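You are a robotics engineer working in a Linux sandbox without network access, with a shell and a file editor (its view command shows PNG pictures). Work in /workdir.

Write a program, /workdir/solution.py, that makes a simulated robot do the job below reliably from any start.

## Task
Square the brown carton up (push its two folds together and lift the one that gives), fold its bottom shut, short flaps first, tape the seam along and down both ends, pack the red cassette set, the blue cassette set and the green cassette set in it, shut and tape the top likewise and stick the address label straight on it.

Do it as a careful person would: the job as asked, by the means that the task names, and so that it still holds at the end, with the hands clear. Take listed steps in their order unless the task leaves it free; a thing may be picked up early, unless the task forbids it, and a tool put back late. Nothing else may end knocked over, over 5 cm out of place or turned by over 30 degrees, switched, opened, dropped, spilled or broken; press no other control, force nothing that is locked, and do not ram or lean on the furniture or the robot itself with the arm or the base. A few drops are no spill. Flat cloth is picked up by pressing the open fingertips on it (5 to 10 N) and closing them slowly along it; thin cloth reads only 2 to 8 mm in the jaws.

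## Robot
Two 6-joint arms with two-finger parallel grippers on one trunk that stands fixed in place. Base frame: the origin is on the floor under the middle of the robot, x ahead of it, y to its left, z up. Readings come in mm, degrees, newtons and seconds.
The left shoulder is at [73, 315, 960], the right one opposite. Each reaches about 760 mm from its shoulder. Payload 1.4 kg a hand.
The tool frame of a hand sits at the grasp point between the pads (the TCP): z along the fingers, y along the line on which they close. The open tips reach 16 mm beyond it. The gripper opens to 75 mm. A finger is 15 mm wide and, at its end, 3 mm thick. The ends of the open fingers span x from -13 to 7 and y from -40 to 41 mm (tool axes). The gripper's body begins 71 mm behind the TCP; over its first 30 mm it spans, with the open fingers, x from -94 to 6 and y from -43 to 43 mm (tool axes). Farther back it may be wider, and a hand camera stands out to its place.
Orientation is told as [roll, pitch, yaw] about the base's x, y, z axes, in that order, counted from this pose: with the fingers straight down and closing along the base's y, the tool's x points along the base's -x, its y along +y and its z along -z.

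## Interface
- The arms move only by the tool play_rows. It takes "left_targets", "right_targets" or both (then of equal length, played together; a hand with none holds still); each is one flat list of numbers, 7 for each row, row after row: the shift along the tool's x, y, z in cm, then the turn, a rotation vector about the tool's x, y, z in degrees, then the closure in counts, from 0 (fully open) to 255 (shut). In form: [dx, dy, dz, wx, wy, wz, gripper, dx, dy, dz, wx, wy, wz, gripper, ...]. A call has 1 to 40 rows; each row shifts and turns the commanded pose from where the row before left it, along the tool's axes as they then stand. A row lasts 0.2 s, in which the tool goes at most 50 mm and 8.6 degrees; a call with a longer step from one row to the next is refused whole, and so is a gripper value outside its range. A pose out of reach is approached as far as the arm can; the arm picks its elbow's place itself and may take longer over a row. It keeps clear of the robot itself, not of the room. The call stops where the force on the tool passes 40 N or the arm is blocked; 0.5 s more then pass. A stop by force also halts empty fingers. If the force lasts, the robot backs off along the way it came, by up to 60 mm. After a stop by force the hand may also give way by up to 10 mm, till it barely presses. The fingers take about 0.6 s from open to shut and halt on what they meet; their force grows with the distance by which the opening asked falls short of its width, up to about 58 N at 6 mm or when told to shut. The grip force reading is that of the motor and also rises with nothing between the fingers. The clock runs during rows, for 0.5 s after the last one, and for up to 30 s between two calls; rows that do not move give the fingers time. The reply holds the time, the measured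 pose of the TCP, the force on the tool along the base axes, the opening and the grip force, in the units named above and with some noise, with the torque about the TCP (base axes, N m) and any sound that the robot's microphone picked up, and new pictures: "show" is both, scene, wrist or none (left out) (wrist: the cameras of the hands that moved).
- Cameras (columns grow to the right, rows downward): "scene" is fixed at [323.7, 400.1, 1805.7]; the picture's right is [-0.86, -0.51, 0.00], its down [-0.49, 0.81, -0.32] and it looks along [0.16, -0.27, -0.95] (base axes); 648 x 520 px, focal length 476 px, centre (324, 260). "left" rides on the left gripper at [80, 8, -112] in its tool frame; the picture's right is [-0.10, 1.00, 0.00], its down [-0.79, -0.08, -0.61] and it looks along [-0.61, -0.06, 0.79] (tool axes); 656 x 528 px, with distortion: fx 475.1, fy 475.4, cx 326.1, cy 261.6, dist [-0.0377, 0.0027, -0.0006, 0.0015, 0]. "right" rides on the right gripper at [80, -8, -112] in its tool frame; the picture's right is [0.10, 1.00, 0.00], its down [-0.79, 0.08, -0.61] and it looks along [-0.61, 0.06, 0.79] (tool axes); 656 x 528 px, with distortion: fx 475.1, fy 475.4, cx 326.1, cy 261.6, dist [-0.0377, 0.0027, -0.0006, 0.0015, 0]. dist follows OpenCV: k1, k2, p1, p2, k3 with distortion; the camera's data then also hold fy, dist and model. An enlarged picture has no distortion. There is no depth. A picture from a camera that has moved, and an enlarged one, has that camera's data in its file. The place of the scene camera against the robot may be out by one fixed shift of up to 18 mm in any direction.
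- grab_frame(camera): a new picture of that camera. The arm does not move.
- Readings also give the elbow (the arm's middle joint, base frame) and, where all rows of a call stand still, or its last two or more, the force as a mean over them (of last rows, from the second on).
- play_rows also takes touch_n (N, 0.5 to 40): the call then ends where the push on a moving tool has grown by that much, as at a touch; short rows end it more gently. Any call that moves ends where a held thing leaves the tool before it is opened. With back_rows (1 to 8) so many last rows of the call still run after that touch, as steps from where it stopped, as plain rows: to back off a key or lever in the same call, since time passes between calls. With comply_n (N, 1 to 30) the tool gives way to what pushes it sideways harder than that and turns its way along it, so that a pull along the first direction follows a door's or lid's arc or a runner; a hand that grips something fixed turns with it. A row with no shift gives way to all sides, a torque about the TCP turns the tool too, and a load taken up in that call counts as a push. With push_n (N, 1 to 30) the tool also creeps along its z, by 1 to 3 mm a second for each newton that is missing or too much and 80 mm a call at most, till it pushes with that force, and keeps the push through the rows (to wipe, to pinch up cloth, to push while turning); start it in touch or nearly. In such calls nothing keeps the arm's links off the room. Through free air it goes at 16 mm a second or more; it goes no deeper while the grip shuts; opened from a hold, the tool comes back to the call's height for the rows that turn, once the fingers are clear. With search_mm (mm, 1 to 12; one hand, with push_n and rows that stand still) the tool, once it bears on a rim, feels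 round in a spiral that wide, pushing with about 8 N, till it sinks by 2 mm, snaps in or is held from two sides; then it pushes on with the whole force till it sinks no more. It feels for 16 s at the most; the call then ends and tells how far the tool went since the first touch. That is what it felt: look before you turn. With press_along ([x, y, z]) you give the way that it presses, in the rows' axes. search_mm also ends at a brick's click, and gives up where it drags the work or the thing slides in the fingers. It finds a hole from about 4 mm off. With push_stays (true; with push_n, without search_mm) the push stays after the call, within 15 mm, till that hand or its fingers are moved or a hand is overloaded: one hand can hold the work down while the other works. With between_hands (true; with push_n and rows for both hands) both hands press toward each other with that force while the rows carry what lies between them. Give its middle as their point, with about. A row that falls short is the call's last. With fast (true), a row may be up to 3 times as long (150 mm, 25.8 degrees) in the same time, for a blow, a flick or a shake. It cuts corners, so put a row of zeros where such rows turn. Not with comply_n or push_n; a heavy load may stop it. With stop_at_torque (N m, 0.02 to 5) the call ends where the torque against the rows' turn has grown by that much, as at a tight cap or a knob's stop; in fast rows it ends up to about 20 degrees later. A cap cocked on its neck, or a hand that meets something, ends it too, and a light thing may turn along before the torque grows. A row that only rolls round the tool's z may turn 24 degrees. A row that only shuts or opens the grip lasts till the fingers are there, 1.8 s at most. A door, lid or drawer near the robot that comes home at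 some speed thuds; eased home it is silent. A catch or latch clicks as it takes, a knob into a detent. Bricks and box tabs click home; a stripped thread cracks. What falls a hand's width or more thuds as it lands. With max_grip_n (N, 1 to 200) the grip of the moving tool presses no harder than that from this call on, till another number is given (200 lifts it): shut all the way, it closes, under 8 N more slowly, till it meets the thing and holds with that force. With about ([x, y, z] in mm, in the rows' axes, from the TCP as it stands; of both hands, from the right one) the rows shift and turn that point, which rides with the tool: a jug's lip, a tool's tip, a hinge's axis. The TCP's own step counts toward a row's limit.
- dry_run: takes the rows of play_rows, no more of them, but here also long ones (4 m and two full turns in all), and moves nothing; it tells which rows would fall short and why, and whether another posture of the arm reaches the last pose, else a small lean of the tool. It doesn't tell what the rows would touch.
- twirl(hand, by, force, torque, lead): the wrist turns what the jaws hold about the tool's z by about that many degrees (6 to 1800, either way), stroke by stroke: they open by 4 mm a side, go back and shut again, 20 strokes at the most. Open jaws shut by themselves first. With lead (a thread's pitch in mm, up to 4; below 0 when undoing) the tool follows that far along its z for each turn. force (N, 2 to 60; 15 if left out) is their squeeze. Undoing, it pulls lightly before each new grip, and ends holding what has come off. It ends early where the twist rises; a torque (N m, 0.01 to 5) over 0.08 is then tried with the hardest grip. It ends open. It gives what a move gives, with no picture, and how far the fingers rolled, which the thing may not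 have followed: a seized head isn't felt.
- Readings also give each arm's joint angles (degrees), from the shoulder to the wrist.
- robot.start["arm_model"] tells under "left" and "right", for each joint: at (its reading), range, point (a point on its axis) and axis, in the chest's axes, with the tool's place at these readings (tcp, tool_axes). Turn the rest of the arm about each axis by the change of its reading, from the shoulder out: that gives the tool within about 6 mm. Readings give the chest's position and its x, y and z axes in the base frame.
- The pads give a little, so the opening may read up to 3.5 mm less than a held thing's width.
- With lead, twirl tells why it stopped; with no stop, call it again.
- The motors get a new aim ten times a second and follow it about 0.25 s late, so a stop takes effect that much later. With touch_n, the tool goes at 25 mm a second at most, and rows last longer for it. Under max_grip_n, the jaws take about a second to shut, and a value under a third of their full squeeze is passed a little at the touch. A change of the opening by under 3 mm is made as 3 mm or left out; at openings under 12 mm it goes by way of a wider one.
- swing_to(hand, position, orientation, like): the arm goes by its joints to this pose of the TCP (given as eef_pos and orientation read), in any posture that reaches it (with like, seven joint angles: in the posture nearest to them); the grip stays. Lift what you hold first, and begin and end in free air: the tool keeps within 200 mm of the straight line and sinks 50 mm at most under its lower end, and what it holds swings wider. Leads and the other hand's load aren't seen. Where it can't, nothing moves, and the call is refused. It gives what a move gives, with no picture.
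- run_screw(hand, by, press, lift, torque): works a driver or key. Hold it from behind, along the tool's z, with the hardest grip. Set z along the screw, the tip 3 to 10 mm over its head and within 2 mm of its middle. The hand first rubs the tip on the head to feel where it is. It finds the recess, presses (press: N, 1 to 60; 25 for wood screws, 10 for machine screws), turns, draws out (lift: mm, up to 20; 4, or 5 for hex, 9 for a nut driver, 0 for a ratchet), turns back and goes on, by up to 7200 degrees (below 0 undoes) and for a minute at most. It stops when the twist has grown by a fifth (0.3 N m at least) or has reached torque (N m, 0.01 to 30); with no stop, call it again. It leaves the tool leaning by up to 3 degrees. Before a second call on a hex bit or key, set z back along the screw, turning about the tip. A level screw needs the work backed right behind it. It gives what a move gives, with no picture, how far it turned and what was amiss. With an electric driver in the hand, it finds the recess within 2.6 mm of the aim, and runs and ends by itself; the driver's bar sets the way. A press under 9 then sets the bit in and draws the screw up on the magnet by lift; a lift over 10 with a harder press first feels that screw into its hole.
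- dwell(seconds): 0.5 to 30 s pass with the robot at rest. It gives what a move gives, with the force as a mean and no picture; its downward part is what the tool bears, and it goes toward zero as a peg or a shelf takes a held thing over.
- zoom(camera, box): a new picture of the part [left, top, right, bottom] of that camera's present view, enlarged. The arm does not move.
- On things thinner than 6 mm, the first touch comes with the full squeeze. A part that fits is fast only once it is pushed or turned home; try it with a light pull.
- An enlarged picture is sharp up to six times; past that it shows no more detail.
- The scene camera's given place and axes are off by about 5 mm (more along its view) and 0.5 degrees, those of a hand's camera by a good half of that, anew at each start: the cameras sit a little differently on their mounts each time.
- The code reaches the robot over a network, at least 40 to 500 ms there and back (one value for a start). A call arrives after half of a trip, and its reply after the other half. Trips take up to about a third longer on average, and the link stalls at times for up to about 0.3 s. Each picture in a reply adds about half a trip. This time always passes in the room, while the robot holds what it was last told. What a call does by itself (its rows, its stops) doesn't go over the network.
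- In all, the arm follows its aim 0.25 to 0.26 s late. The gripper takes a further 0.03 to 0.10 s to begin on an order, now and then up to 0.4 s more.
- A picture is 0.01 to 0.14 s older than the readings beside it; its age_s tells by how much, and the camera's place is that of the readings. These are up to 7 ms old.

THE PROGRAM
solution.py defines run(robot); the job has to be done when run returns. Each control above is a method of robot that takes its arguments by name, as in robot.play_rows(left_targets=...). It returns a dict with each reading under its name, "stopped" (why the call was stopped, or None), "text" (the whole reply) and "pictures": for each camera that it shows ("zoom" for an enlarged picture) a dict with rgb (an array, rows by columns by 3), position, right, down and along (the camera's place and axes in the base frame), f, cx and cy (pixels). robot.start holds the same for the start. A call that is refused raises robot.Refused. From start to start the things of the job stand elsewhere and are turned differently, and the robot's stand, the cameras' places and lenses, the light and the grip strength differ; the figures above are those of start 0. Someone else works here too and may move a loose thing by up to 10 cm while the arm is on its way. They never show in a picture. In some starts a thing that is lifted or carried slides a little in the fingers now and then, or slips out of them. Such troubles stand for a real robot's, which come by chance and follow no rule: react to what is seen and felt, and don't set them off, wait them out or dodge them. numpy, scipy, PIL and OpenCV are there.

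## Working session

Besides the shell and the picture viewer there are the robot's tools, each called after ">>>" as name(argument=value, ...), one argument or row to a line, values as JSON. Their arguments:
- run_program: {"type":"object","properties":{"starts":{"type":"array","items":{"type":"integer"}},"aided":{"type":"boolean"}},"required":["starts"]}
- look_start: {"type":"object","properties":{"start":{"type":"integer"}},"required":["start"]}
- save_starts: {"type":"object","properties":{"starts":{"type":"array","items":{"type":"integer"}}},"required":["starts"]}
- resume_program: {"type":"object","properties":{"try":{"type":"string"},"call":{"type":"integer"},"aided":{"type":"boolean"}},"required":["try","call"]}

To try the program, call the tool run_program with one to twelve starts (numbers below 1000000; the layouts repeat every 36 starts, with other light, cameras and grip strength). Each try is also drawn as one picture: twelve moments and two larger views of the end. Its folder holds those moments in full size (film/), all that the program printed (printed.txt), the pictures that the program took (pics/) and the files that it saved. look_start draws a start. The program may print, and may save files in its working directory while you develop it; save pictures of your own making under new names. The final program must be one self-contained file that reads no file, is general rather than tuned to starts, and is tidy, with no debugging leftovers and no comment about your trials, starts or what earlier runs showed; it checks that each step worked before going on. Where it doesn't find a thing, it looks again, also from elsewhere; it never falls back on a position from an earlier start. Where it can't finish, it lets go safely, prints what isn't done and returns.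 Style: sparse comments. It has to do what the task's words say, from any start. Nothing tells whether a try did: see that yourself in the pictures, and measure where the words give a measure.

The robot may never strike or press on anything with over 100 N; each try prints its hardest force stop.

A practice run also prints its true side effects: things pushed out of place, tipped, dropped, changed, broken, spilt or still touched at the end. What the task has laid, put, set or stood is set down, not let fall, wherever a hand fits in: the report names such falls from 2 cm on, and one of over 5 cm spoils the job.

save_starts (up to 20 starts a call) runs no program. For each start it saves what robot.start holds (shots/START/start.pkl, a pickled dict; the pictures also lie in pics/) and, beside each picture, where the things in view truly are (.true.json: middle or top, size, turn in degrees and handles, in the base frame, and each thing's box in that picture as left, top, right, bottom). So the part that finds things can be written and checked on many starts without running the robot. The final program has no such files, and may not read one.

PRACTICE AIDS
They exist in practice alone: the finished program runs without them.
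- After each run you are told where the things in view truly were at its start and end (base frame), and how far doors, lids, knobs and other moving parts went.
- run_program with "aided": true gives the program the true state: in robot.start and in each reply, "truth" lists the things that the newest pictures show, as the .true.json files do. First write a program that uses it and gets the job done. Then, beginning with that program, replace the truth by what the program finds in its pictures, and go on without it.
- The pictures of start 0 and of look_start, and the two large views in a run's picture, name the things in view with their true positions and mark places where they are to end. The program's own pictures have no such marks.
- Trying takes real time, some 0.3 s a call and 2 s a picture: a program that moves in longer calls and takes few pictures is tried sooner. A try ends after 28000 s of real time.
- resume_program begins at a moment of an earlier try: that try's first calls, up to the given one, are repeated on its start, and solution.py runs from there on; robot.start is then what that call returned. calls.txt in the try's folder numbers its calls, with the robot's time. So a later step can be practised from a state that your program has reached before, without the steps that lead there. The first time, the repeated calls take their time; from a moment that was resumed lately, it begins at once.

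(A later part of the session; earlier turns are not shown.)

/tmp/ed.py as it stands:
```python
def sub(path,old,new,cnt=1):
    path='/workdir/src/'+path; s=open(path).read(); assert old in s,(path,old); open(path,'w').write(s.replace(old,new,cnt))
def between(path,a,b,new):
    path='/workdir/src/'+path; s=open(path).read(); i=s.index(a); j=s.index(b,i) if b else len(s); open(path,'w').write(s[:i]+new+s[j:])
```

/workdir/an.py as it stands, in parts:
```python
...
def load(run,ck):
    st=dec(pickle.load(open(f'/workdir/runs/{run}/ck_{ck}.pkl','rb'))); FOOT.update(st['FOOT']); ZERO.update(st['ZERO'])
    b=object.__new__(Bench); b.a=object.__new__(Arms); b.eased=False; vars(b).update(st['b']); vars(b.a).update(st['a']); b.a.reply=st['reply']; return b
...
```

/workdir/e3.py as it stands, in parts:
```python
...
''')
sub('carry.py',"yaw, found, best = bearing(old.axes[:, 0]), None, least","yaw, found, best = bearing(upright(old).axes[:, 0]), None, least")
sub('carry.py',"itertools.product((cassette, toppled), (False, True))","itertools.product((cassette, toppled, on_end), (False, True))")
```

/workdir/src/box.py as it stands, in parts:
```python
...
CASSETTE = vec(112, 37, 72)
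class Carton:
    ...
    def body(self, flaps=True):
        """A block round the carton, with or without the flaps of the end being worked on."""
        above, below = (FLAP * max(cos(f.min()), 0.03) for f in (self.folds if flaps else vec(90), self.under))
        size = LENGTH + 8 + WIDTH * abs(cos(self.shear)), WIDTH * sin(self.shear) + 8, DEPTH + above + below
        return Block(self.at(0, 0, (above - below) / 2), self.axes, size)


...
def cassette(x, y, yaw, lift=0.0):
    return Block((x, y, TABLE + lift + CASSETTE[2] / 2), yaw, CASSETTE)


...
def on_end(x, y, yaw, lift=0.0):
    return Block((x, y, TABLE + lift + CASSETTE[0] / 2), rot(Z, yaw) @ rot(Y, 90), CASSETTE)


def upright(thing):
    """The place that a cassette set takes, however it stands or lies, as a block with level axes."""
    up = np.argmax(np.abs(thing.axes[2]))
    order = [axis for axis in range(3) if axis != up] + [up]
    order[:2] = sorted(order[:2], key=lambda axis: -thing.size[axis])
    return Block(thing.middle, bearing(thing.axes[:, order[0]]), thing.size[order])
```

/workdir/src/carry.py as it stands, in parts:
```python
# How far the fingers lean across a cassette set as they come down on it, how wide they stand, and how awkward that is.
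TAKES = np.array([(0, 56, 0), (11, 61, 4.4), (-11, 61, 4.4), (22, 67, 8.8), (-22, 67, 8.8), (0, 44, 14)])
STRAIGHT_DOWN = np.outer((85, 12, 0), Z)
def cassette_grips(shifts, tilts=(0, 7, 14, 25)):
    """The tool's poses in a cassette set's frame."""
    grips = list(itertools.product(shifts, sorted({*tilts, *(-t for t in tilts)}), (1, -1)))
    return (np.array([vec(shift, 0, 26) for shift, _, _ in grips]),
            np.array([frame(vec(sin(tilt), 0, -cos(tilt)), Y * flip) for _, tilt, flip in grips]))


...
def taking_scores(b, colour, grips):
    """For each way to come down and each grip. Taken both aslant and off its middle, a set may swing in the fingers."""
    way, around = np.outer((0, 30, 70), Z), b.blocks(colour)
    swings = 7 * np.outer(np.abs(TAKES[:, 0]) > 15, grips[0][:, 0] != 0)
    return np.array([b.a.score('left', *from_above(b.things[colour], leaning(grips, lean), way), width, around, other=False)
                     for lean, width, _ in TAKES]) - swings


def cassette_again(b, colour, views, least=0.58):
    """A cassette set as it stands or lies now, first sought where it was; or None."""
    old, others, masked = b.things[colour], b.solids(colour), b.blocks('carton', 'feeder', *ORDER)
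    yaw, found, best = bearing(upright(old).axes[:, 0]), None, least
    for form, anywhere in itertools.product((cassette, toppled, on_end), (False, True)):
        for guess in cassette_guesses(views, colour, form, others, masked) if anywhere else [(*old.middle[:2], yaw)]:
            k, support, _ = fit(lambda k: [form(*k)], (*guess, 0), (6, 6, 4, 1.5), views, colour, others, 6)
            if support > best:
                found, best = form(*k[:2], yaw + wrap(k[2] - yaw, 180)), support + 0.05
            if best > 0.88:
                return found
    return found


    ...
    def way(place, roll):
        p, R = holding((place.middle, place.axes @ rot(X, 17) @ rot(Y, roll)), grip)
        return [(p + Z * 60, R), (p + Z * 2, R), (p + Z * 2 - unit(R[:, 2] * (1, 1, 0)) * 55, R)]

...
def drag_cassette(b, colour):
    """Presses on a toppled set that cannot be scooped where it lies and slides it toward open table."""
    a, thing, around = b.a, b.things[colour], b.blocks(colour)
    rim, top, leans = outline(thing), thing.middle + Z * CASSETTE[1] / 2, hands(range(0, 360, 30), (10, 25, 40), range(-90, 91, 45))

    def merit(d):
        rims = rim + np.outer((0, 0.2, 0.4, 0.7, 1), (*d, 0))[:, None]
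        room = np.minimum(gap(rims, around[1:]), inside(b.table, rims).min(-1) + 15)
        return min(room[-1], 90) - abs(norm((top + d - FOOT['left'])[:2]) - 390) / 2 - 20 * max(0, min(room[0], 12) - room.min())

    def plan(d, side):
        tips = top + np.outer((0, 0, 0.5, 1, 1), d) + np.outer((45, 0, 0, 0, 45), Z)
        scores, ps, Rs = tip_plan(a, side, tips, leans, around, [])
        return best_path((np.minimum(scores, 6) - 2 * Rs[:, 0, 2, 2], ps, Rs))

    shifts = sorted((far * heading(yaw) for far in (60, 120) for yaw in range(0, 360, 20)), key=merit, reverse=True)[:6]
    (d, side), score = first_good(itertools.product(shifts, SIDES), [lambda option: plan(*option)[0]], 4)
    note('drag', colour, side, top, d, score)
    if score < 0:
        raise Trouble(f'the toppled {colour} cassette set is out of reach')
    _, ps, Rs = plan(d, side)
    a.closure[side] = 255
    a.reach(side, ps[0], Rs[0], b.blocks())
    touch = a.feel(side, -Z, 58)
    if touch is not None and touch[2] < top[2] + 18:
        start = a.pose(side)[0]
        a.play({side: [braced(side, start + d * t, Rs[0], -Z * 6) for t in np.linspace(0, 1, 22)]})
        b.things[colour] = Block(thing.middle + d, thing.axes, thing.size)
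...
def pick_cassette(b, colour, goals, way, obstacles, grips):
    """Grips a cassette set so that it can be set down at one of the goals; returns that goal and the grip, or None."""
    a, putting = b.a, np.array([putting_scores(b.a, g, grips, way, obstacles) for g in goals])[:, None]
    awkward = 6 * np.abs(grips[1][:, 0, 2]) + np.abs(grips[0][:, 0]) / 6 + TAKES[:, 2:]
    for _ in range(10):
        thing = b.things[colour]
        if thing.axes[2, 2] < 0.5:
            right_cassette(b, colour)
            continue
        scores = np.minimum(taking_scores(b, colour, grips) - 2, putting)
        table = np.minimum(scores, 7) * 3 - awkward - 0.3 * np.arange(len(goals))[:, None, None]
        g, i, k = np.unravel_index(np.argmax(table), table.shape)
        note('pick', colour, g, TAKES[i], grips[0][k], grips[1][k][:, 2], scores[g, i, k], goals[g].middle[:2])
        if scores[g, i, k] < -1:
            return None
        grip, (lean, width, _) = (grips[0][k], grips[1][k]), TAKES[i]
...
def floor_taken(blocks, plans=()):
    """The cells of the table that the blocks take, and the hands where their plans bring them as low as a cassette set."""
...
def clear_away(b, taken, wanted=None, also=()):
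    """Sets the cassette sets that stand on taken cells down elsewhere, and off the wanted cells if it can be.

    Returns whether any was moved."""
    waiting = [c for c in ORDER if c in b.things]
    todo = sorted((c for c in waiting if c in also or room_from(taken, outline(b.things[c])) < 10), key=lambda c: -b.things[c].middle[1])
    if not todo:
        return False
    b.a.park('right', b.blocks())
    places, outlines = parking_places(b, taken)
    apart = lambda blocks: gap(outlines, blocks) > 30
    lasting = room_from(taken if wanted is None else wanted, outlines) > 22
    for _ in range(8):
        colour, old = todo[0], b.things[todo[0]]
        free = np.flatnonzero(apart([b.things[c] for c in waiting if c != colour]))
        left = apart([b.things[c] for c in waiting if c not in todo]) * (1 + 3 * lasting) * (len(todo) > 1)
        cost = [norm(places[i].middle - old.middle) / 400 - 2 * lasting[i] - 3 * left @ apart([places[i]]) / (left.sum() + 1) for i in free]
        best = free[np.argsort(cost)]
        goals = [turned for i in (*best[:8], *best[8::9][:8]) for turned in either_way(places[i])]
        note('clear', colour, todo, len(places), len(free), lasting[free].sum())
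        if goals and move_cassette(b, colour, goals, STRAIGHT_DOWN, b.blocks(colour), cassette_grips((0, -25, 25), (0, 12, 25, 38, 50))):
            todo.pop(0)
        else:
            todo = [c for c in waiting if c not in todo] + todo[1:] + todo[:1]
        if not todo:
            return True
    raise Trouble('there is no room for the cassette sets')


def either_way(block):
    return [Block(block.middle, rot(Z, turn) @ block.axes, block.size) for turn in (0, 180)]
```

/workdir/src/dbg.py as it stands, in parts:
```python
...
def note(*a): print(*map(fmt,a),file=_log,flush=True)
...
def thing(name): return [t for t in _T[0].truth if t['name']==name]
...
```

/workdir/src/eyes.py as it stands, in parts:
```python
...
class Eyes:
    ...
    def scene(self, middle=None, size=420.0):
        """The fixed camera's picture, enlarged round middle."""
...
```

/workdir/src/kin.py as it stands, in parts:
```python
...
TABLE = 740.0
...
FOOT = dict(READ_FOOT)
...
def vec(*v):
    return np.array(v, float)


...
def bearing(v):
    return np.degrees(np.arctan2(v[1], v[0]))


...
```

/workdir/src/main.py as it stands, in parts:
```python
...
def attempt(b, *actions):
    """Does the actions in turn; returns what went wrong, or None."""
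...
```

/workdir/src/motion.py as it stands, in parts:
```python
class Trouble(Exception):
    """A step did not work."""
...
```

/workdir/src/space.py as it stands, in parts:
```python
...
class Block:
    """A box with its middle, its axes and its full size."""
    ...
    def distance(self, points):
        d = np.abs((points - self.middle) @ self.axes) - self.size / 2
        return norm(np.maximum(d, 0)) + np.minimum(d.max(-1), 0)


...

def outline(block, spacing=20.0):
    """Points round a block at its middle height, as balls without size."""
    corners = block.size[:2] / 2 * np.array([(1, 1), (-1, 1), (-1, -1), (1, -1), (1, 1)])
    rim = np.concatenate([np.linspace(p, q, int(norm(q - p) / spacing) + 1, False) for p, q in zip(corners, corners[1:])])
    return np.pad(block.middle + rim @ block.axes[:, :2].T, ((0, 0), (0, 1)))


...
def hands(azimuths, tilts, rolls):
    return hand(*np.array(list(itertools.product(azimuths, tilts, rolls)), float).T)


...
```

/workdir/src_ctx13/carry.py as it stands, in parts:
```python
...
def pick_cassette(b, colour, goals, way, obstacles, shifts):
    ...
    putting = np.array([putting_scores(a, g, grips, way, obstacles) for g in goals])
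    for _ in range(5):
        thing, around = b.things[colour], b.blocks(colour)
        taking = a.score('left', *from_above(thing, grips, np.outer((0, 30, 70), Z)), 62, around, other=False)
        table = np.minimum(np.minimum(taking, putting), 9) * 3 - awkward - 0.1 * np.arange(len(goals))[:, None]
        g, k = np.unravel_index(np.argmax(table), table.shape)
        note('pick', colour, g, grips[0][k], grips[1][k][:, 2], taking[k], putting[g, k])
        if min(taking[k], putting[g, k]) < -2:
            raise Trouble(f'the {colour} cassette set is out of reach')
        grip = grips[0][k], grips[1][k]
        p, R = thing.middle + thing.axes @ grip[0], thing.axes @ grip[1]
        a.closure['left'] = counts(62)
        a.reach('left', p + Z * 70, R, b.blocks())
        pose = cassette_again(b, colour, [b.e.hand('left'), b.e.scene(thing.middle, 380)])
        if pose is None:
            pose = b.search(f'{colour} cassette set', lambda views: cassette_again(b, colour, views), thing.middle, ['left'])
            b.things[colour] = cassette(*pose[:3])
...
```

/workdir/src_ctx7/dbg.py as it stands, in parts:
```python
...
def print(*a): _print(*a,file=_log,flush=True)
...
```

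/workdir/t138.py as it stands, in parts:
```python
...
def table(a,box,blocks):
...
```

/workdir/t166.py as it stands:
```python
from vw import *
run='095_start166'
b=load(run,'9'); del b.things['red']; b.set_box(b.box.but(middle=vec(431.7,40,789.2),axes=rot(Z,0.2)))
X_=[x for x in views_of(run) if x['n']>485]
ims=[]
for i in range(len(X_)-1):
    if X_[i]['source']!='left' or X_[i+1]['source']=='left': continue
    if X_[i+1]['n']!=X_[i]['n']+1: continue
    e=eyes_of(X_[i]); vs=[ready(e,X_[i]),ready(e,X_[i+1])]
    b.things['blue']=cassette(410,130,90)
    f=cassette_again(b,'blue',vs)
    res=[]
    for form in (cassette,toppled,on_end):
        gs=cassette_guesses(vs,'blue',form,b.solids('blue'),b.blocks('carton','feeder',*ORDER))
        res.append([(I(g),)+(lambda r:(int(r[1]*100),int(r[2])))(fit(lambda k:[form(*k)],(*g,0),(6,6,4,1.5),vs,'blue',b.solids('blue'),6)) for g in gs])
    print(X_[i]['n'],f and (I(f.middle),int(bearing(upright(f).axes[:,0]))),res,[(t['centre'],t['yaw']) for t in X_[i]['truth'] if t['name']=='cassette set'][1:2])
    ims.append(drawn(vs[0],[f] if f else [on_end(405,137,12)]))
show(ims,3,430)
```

View /tmp/m.png

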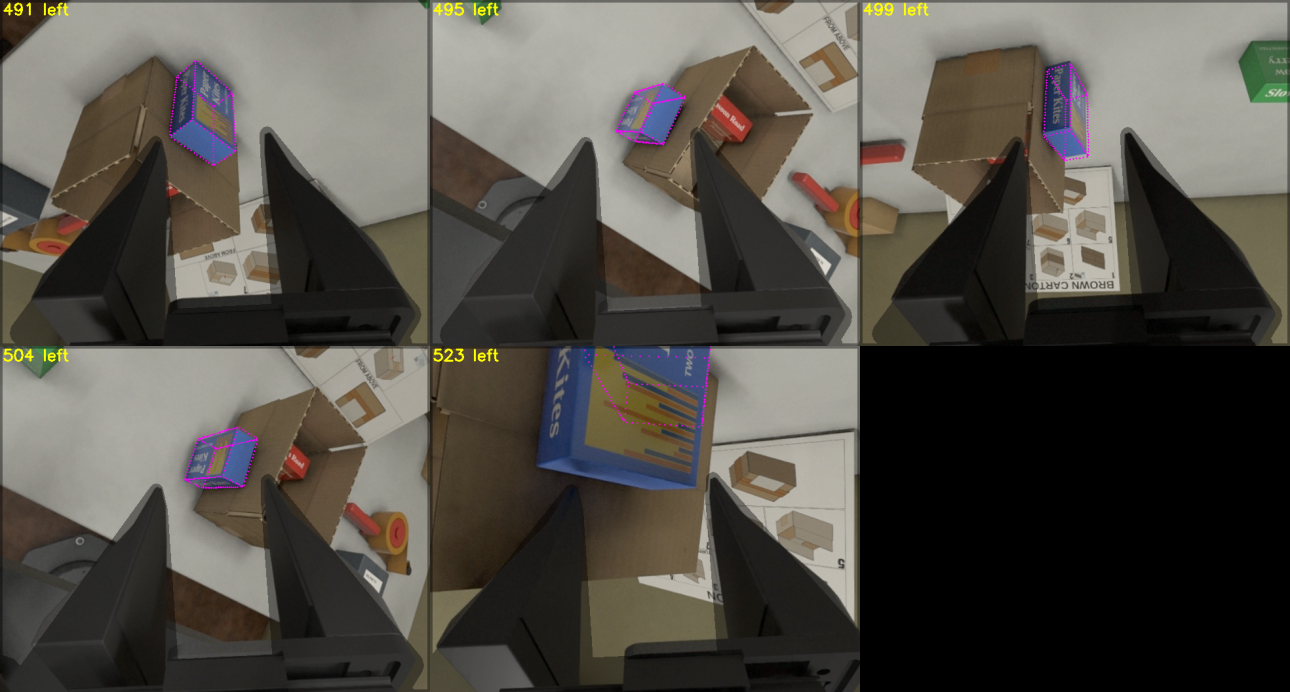

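```bash
cd /workdir; cat > e4.py <<'E'
from ed import *
between('box.py','def upright(thing):','    return Block(thing.middle, bearing','') 
s=open('/workdir/src/box.py').read(); s=s[:s.index('    return Block(thing.middle, bearing')].rstrip()+'\n'; open('/workdir/src/box.py','w').write(s)
sub('space.py','''def outline(block, spacing=20.0):
    """Points round a block at its middle height, as balls without size."""
''','''def upright(block):
    """The same block, told by its longer and its shorter level side and its height."""
    up = np.argmax(np.abs(block.axes[2]))
    order = sorted({0, 1, 2} - {up}, key=lambda axis: -block.size[axis]) + [up]
    return Block(block.middle, block.axes[:, order], block.size[order])


def outline(block, spacing=20.0):
    """Points round a block at its middle height, as balls without size."""
    block = upright(block)
''')
sub('carry.py',"(22, 67, 8.8), (-22, 67, 8.8), (0, 44, 14)])","(22, 67, 8.8), (-22, 67, 8.8), (0, 44, 14), (31, 73, 20), (-31, 73, 20)])")
sub('carry.py',"            if support > best:\n                found, best = form(*k[:2]","            if support > best and b.box.body().distance(form(*k).middle) > 0:\n                found, best = form(*k[:2]")
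sub('carry.py','''    """Presses on a toppled set that cannot be scooped where it lies and slides it toward open table."""''','''    """Presses on a set that cannot be gripped where it is and slides it toward open table."""''')
sub('carry.py',"outline(thing), thing.middle + Z * CASSETTE[1] / 2, hands(range(0, 360, 30), (10, 25, 40), range(-90, 91, 45))","outline(thing), thing.middle + Z * upright(thing).size[2] / 2, hands(range(0, 360, 30), (10, 25, 40, 55), range(-90, 91, 45))")
sub('carry.py',"raise Trouble(f'the toppled {colour} cassette set is out of reach')","raise Trouble(f'the {colour} cassette set is out of reach')")
sub('carry.py',"        if thing.axes[2, 2] < 0.5:\n            right_cassette","        if abs(thing.axes[2, 1]) > 0.5:\n            right_cassette")
sub('carry.py',"    for _ in range(8):\n        colour, old = todo[0]","    for turn in range(10):\n        colour, old = todo[0]")
sub('carry.py','''            todo.pop(0)
        else:
''','''            todo.pop(0)
        elif goals and turn > 3:
            drag_cassette(b, colour)
        else:
''')
E
python3 e4.py; tail -8 src/box.py; SPY=0 ./mk3.sh 14 -; python3 t166.py | cut -c1-40; cat > t158.py <<'E'
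from an import *
b=load('095_start158','9'); print(b.things['green'].middle,bearing(b.things['green'].axes[:,0]))
del b.things['red'],b.things['blue']
G=cassette_grips((0,-25,25),(0,12,25,38,50))
for dx in (0,15,30,50):
    b.things['green']=cassette(670+dx,322,89)
    print(dx,taking_scores(b,'green',G).max(1).round(1))
b=load('095_start166','9'); del b.things['red']; b.things['blue']=on_end(402,137,10)
print(taking_scores(b,'blue',G).max(1).round(1))
for p in ((400,220,10),(400,300,80),(500,300,-30),(300,400,40),(560,200,0)):
    b.things['blue']=on_end(*p); t=taking_scores(b,'blue',G); i,k=np.unravel_index(t.argmax(),t.shape); print(p,t.max(1).round(1),G[0][k],G[1][k][:,2])
E
python3 t158.py
```

```text
def toppled(x, y, yaw, lift=0.0):
    return Block((x, y, TABLE + lift + CASSETTE[1] / 2), rot(Z, yaw) @ rot(X, 90), CASSETTE)


def on_end(x, y, yaw, lift=0.0):
    return Block((x, y, TABLE + lift + CASSETTE[0] / 2), rot(Z, yaw) @ rot(Y, 90), CASSETTE)
491 ([400, 137, 796], 9) [[([435, 120, 0
495 ([400, 136, 796], 9) [[([405, 120, 5
499 None [[([450, 120, 0], 50, 318), ([4
504 ([398, 140, 796], 10) [[([415, 120, 
523 ([401, 133, 796], 11) [[([420, 145, 
[667.8 310.3 776. ] 88.77023011398046
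0 [-48.  -65.8 -24.3 -82.1   0.2 -48.  -92.5  15. ]
15 [-55.2 -73.1 -31.6 -89.4  -7.1 -55.2 -99.7  12.9]
30 [ -62.5  -80.3  -38.8  -96.6  -14.3  -62.5 -107.     5.6]
50 [ -72.3  -90.   -48.6 -106.2  -24.   -72.3 -116.6   -4.2]
[-28.8 -30.  -26.9 -33.3 -19.6 -28.8 -33.6  -6.1]
(400, 220, 10) [-30.3 -31.  -29.2 -33.9 -19.  -30.3 -33.8  -9.6] [ 0.  0. 26.] [ 0.8  0.  -0.6]
(400, 300, 80) [ -5.5  -6.2   7.1  -3.8   8.   -5.5 -10.3  11.8] [ 0.  0. 26.] [ 0.8  0.  -0.6]
(500, 300, -30) [-40.6 -32.5 -48.  -31.9 -55.2 -40.6 -24.6 -57.6] [ 0.  0. 26.] [ 0.8  0.  -0.6]
(300, 400, 40) [ -5.8  -6.5  -6.8  -6.  -10.2  -5.8 -12.8  -5.7] [ 0.  0. 26.] [ 0.6  0.  -0.8]
(560, 200, 0) [-63.5 -62.8 -59.5 -62.9 -56.2 -63.5 -60.3 -50.9] [ 0.  0. 26.] [ 0.8  0.  -0.6]
```

```bash
cd /workdir; cat > e5.py <<'E'
from ed import *
sub('carry.py','''        thing = b.things[colour]
        if abs(thing.axes[2, 1]) > 0.5:''','''        thing = b.things[colour] = max(either_way(b.things[colour]), key=lambda way: way.axes[:, 2] @ (FOOT['left'] - way.middle))
        if abs(thing.axes[2, 1]) > 0.5:''')
E
python3 e5.py; cat > src/x14.py <<'E'
def extra(b):
    T=lambda: (b.e.scene(vec(500,300,TABLE),700),note('truth',[(t['centre'],t['yaw'],t['tilt']) for t in thing('cassette set')]))
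    attempt(b,lambda b:clear_away(b,floor_taken([b.things['carton']]),also=['green'])); T()
    note('now drag a standing one')
    attempt(b,lambda b:drag_cassette(b,'green')); T(); note(b.things['green'].middle)
    attempt(b,lambda b:clear_away(b,floor_taken([b.things['carton']]),also=['green'])); T()
E
FIRST=99 SPY=0 ./mk3.sh 14 095_start158 1 x14
```

```text
resume /workdir/runs/095_start158/ck_1.pkl 96
```

>>> resume_program(
  try="095_start158",
  call=96,
  aided=true,
)

```text
start 158: the program ran to its end; ended at 410 s after 149 calls; force stops 0; side effects: none; picture: runs/096_start158/film.png
truly, at the start (base frame, mm): brown carton middle [506.0, 40.0, 742.0], turned -93.0 degrees; cassette set middle [473.0, 209.0, 776.0], turned 176.0 degrees; brown carton inside top [464.0, 42.0, 813.0], turned -93.0 degrees; cassette set middle [449.0, 292.0, 776.0], turned 26.0 degrees; cassette set middle [668.0, 323.0, 776.0], turned 89.0 degrees; address label middle [460.0, -263.0, 815.0], turned -101.0 degrees; brown carton back bottom flap middle [415.0, -95.0, 751.0], turned to 0.0 degrees (shut 90.0, open 0.0); brown carton right bottom flap middle [417.0, -125.0, 744.0], turned to -0.0 degrees (shut 90.0, open 0.0); brown carton front bottom flap middle [422.0, 45.0, 742.0], turned to 0.0 degrees (shut 90.0, open 0.0); brown carton left bottom flap middle [428.0, 74.0, 748.0], turned to 0.0 degrees (shut 90.0, open 0.0); brown carton back wall middle [498.0, -100.0, 751.0], turned to 178.0 degrees (shut 90.0, open 0.0); brown carton left wall middle [508.0, 70.0, 748.0], turned to 2.0 degrees (shut 90.0, open 0.0); label feeder middle [486.0, -268.0, 777.0], turned -101.0 degrees; brown carton back top flap middle [582.0, -104.0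, 751.0], turned to 0.0 degrees (shut 90.0, open 0.0); brown carton front top flap middle [590.0, 36.0, 742.0], turned to 0.0 degrees (shut 90.0, open 0.0); brown carton left top flap middle [587.0, 66.0, 748.0], turned to 0.0 degrees (shut 90.0, open 0.0)
truly, at the end (base frame, mm): cassette set middle [473.0, 209.0, 776.0], turned 176.0 degrees; brown carton inside top [464.0, 42.0, 813.0], turned -93.0 degrees; cassette set middle [449.0, 292.0, 776.0], turned 26.0 degrees; cassette set middle [493.0, 453.0, 776.0], turned -59.0 degrees; address label middle [460.0, -263.0, 815.0], turned -101.0 degrees; brown carton left wall middle [508.0, 70.0, 748.0], turned to 2.0 degrees (shut 90.0, open 0.0); brown carton left bottom flap middle [428.0, 74.0, 748.0], turned to 0.0 degrees (shut 90.0, open 0.0); label feeder middle [486.0, -268.0, 777.0], turned -101.0 degrees; brown carton left top flap middle [587.0, 66.0, 748.0], turned to 0.0 degrees (shut 90.0, open 0.0); brown carton front bottom flap middle [422.0, 45.0, 742.0], turned to 0.0 degrees (shut 90.0, open 0.0); brown carton front top flap middle [590.0, 36.0, 742.0], turned to 0.0 degrees (shut 90.0, open 0.0)
truly, parts that move: brown carton back bottom flap turns from 90 (shut) to 0 (open) degrees: 0 at the start, 0 to 0 on the way, 0 at the end; brown carton right bottom flap turns from 90 (shut) to 0 (open) degrees: -0 at the start, -0 to -0 on the way, -0 at the end; brown carton front bottom flap turns from 90 (shut) to 0 (open) degrees: 0 at the start, 0 to 0 on the way, 0 at the end; brown carton left bottom flap turns from 90 (shut) to 0 (open) degrees: 0 at the start, 0 to 0 on the way, 0 at the end; brown carton back wall turns from 90 (shut) to 0 (open) degrees: 178 at the start, 178 to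 178 on the way, 178 at the end; brown carton left wall turns from 90 (shut) to 0 (open) degrees: 2 at the start, 2 to 2 on the way, 2 at the end; brown carton back top flap turns from 90 (shut) to 0 (open) degrees: 0 at the start, 0 to 0 on the way, 0 at the end; brown carton front top flap turns from 90 (shut) to 0 (open) degrees: 0 at the start, 0 to 0 on the way, 0 at the end
```

```bash
cd /workdir; cut -c1-200 runs/096_start158/log.txt
```

```text
clear green (green) 965 503 503
pick green 0 [-31.  73.  20.] [ 0.  0. 26.] [ 0.42  0.   -0.91] 13.0 [574.5 360. ]
STOP 170.9 stopped in row 4 (left hand): the held thing left the tool; the commanded pose is now the measured one
holds? 0.0
right green -78.3 -inf [-0.31 -0.95  0.  ] None
drag green left [731.7 309.5 777. ] [-91.9  77.1   0. ] 4
right green -34.1 -inf [-0.57 -0.82  0.  ] None
drag green left [648.5 377.4 777. ] [-91.9  77.1   0. ] 4
right green -0.1 -inf [-0.57 -0.82  0.  ] None
drag green left [564.3 446.9 777. ] [-112.8   41.     0. ] 4
right green 5 2.5 [ 0. -1.  0.] [456.3 500.  783.6]
pick green 1 [ 0. 56.  0.] [ 0.  0. 26.] [-0.42  0.   -0.91] 13.0 [574.5 360. ]
put [ 0.8  0.5 -3.4] 36.5 12.7
truth (((473.0 209.0 776.0) 176.0 0) ((449.0 292.0 776.0) 26.0 0) ((576.0 371.0 776.0) 1.0 0))
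now drag a standing one
drag green left [574.5 360.  812. ] [-91.9  77.1   0. ] 4
truth (((473.0 209.0 776.0) 176.0 0) ((449.0 292.0 776.0) 26.0 0) ((495.0 441.0 776.0) 0.0 0))
[496.9 433.4 776. ]
clear green (green) 965 503 503
pick green 0 [ 0. 56.  0.] [ 0.  0. 26.] [-0.21  0.   -0.98] 13.0 [494.5 440. ]
put [-0.2 -0.3 -3.1] 36.5 13.7
truth (((473.0 209.0 776.0) 176.0 0) ((449.0 292.0 776.0) 26.0 0) ((493.0 453.0 776.0) -59.0 0))
== checkpoint x call 245 t 410.0 cpu 22.7
DONE
```

```bash
cd /workdir && ls src && wc -l src/* && grep -n "TAKES" -r src | head && grep -n "def clear_away" -A70 src/carry.py
```

```text
bench.py
box.py
calib.py
cam.py
carry.py
cfg.py
dbg.py
erect.py
eyes.py
find.py
flat.py
head.txt
kin.py
label.py
main.py
motion.py
pack.py
res.py
see.py
shut.py
shut_ctx10.py
shut_old.py
space.py
steps.py
tape.py
tape_old.py
turn.py
x0.py
x1.py
x10.py
x11.py
x12.py
x13.py
x14.py
x2.py
x3.py
x4.py
x5.py
x6.py
x7.py
x8.py
x9.py
x_basic.py
xe.py
xspy.py
   108 src/bench.py
    73 src/box.py
   102 src/calib.py
    57 src/cam.py
   363 src/carry.py
     1 src/cfg.py
   102 src/dbg.py
   167 src/erect.py
   123 src/eyes.py
    96 src/find.py
   271 src/flat.py
     3 src/head.txt
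   158 src/kin.py
   239 src/label.py
    94 src/main.py
   370 src/motion.py
    46 src/pack.py
     1 src/res.py
   134 src/see.py
   160 src/shut.py
   140 src/shut_ctx10.py
    94 src/shut_old.py
   104 src/space.py
   228 src/steps.py
   337 src/tape.py
    24 src/tape_old.py
   149 src/turn.py
    11 src/x0.py
    30 src/x1.py
     5 src/x10.py
    46 src/x11.py
    11 src/x12.py
    22 src/x13.py
     6 src/x14.py
    16 src/x2.py
    23 src/x3.py
    16 src/x4.py
    37 src/x5.py
    50 src/x6.py
    30 src/x7.py
    20 src/x8.py
    22 src/x9.py
    31 src/x_basic.py
     5 src/xe.py
     7 src/xspy.py
  4132 total
src/carry.py:2:TAKES = np.array([(0, 56, 0), (11, 61, 4.4), (-11, 61, 4.4), (22, 67, 8.8), (-22, 67, 8.8), (0, 44, 14), (31, 73, 20), (-31, 73, 20)])
src/carry.py:30:    swings = 7 * np.outer(np.abs(TAKES[:, 0]) > 15, grips[0][:, 0] != 0)
src/carry.py:32:                     for lean, width, _ in TAKES]) - swings
src/carry.py:207:    awkward = 6 * np.abs(grips[1][:, 0, 2]) + np.abs(grips[0][:, 0]) / 6 + TAKES[:, 2:]
src/carry.py:216:        note('pick', colour, g, TAKES[i], grips[0][k], grips[1][k][:, 2], scores[g, i, k], goals[g].middle[:2])
src/carry.py:219:        grip, (lean, width, _) = (grips[0][k], grips[1][k]), TAKES[i]
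331:def clear_away(b, taken, wanted=None, also=()):
332-    """Sets the cassette sets that stand on taken cells down elsewhere, and off the wanted cells if it can be.
333-
334-    Returns whether any was moved."""
335-    waiting = [c for c in ORDER if c in b.things]
336-    todo = sorted((c for c in waiting if c in also or room_from(taken, outline(b.things[c])) < 10), key=lambda c: -b.things[c].middle[1])
337-    if not todo:
338-        return False
339-    b.a.park('right', b.blocks())
340-    places, outlines = parking_places(b, taken)
341-    apart = lambda blocks: gap(outlines, blocks) > 30
342-    lasting = room_from(taken if wanted is None else wanted, outlines) > 22
343-    for turn in range(10):
344-        colour, old = todo[0], b.things[todo[0]]
345-        free = np.flatnonzero(apart([b.things[c] for c in waiting if c != colour]))
346-        left = apart([b.things[c] for c in waiting if c not in todo]) * (1 + 3 * lasting) * (len(todo) > 1)
347-        cost = [norm(places[i].middle - old.middle) / 400 - 2 * lasting[i] - 3 * left @ apart([places[i]]) / (left.sum() + 1) for i in free]
348-        best = free[np.argsort(cost)]
349-        goals = [turned for i in (*best[:8], *best[8::9][:8]) for turned in either_way(places[i])]
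350-        note('clear', colour, todo, len(places), len(free), lasting[free].sum())
351-        if goals and move_cassette(b, colour, goals, STRAIGHT_DOWN, b.blocks(colour), cassette_grips((0, -25, 25), (0, 12, 25, 38, 50))):
352-            todo.pop(0)
353-        elif goals and turn > 3:
354-            drag_cassette(b, colour)
355-        else:
356-            todo = [c for c in waiting if c not in todo] + todo[1:] + todo[:1]
357-        if not todo:
358-            return True
359-    raise Trouble('there is no room for the cassette sets')
360-
361-
362-def either_way(block):
363-    return [Block(block.middle, rot(Z, turn) @ block.axes, block.size) for turn in (0, 180)]
```

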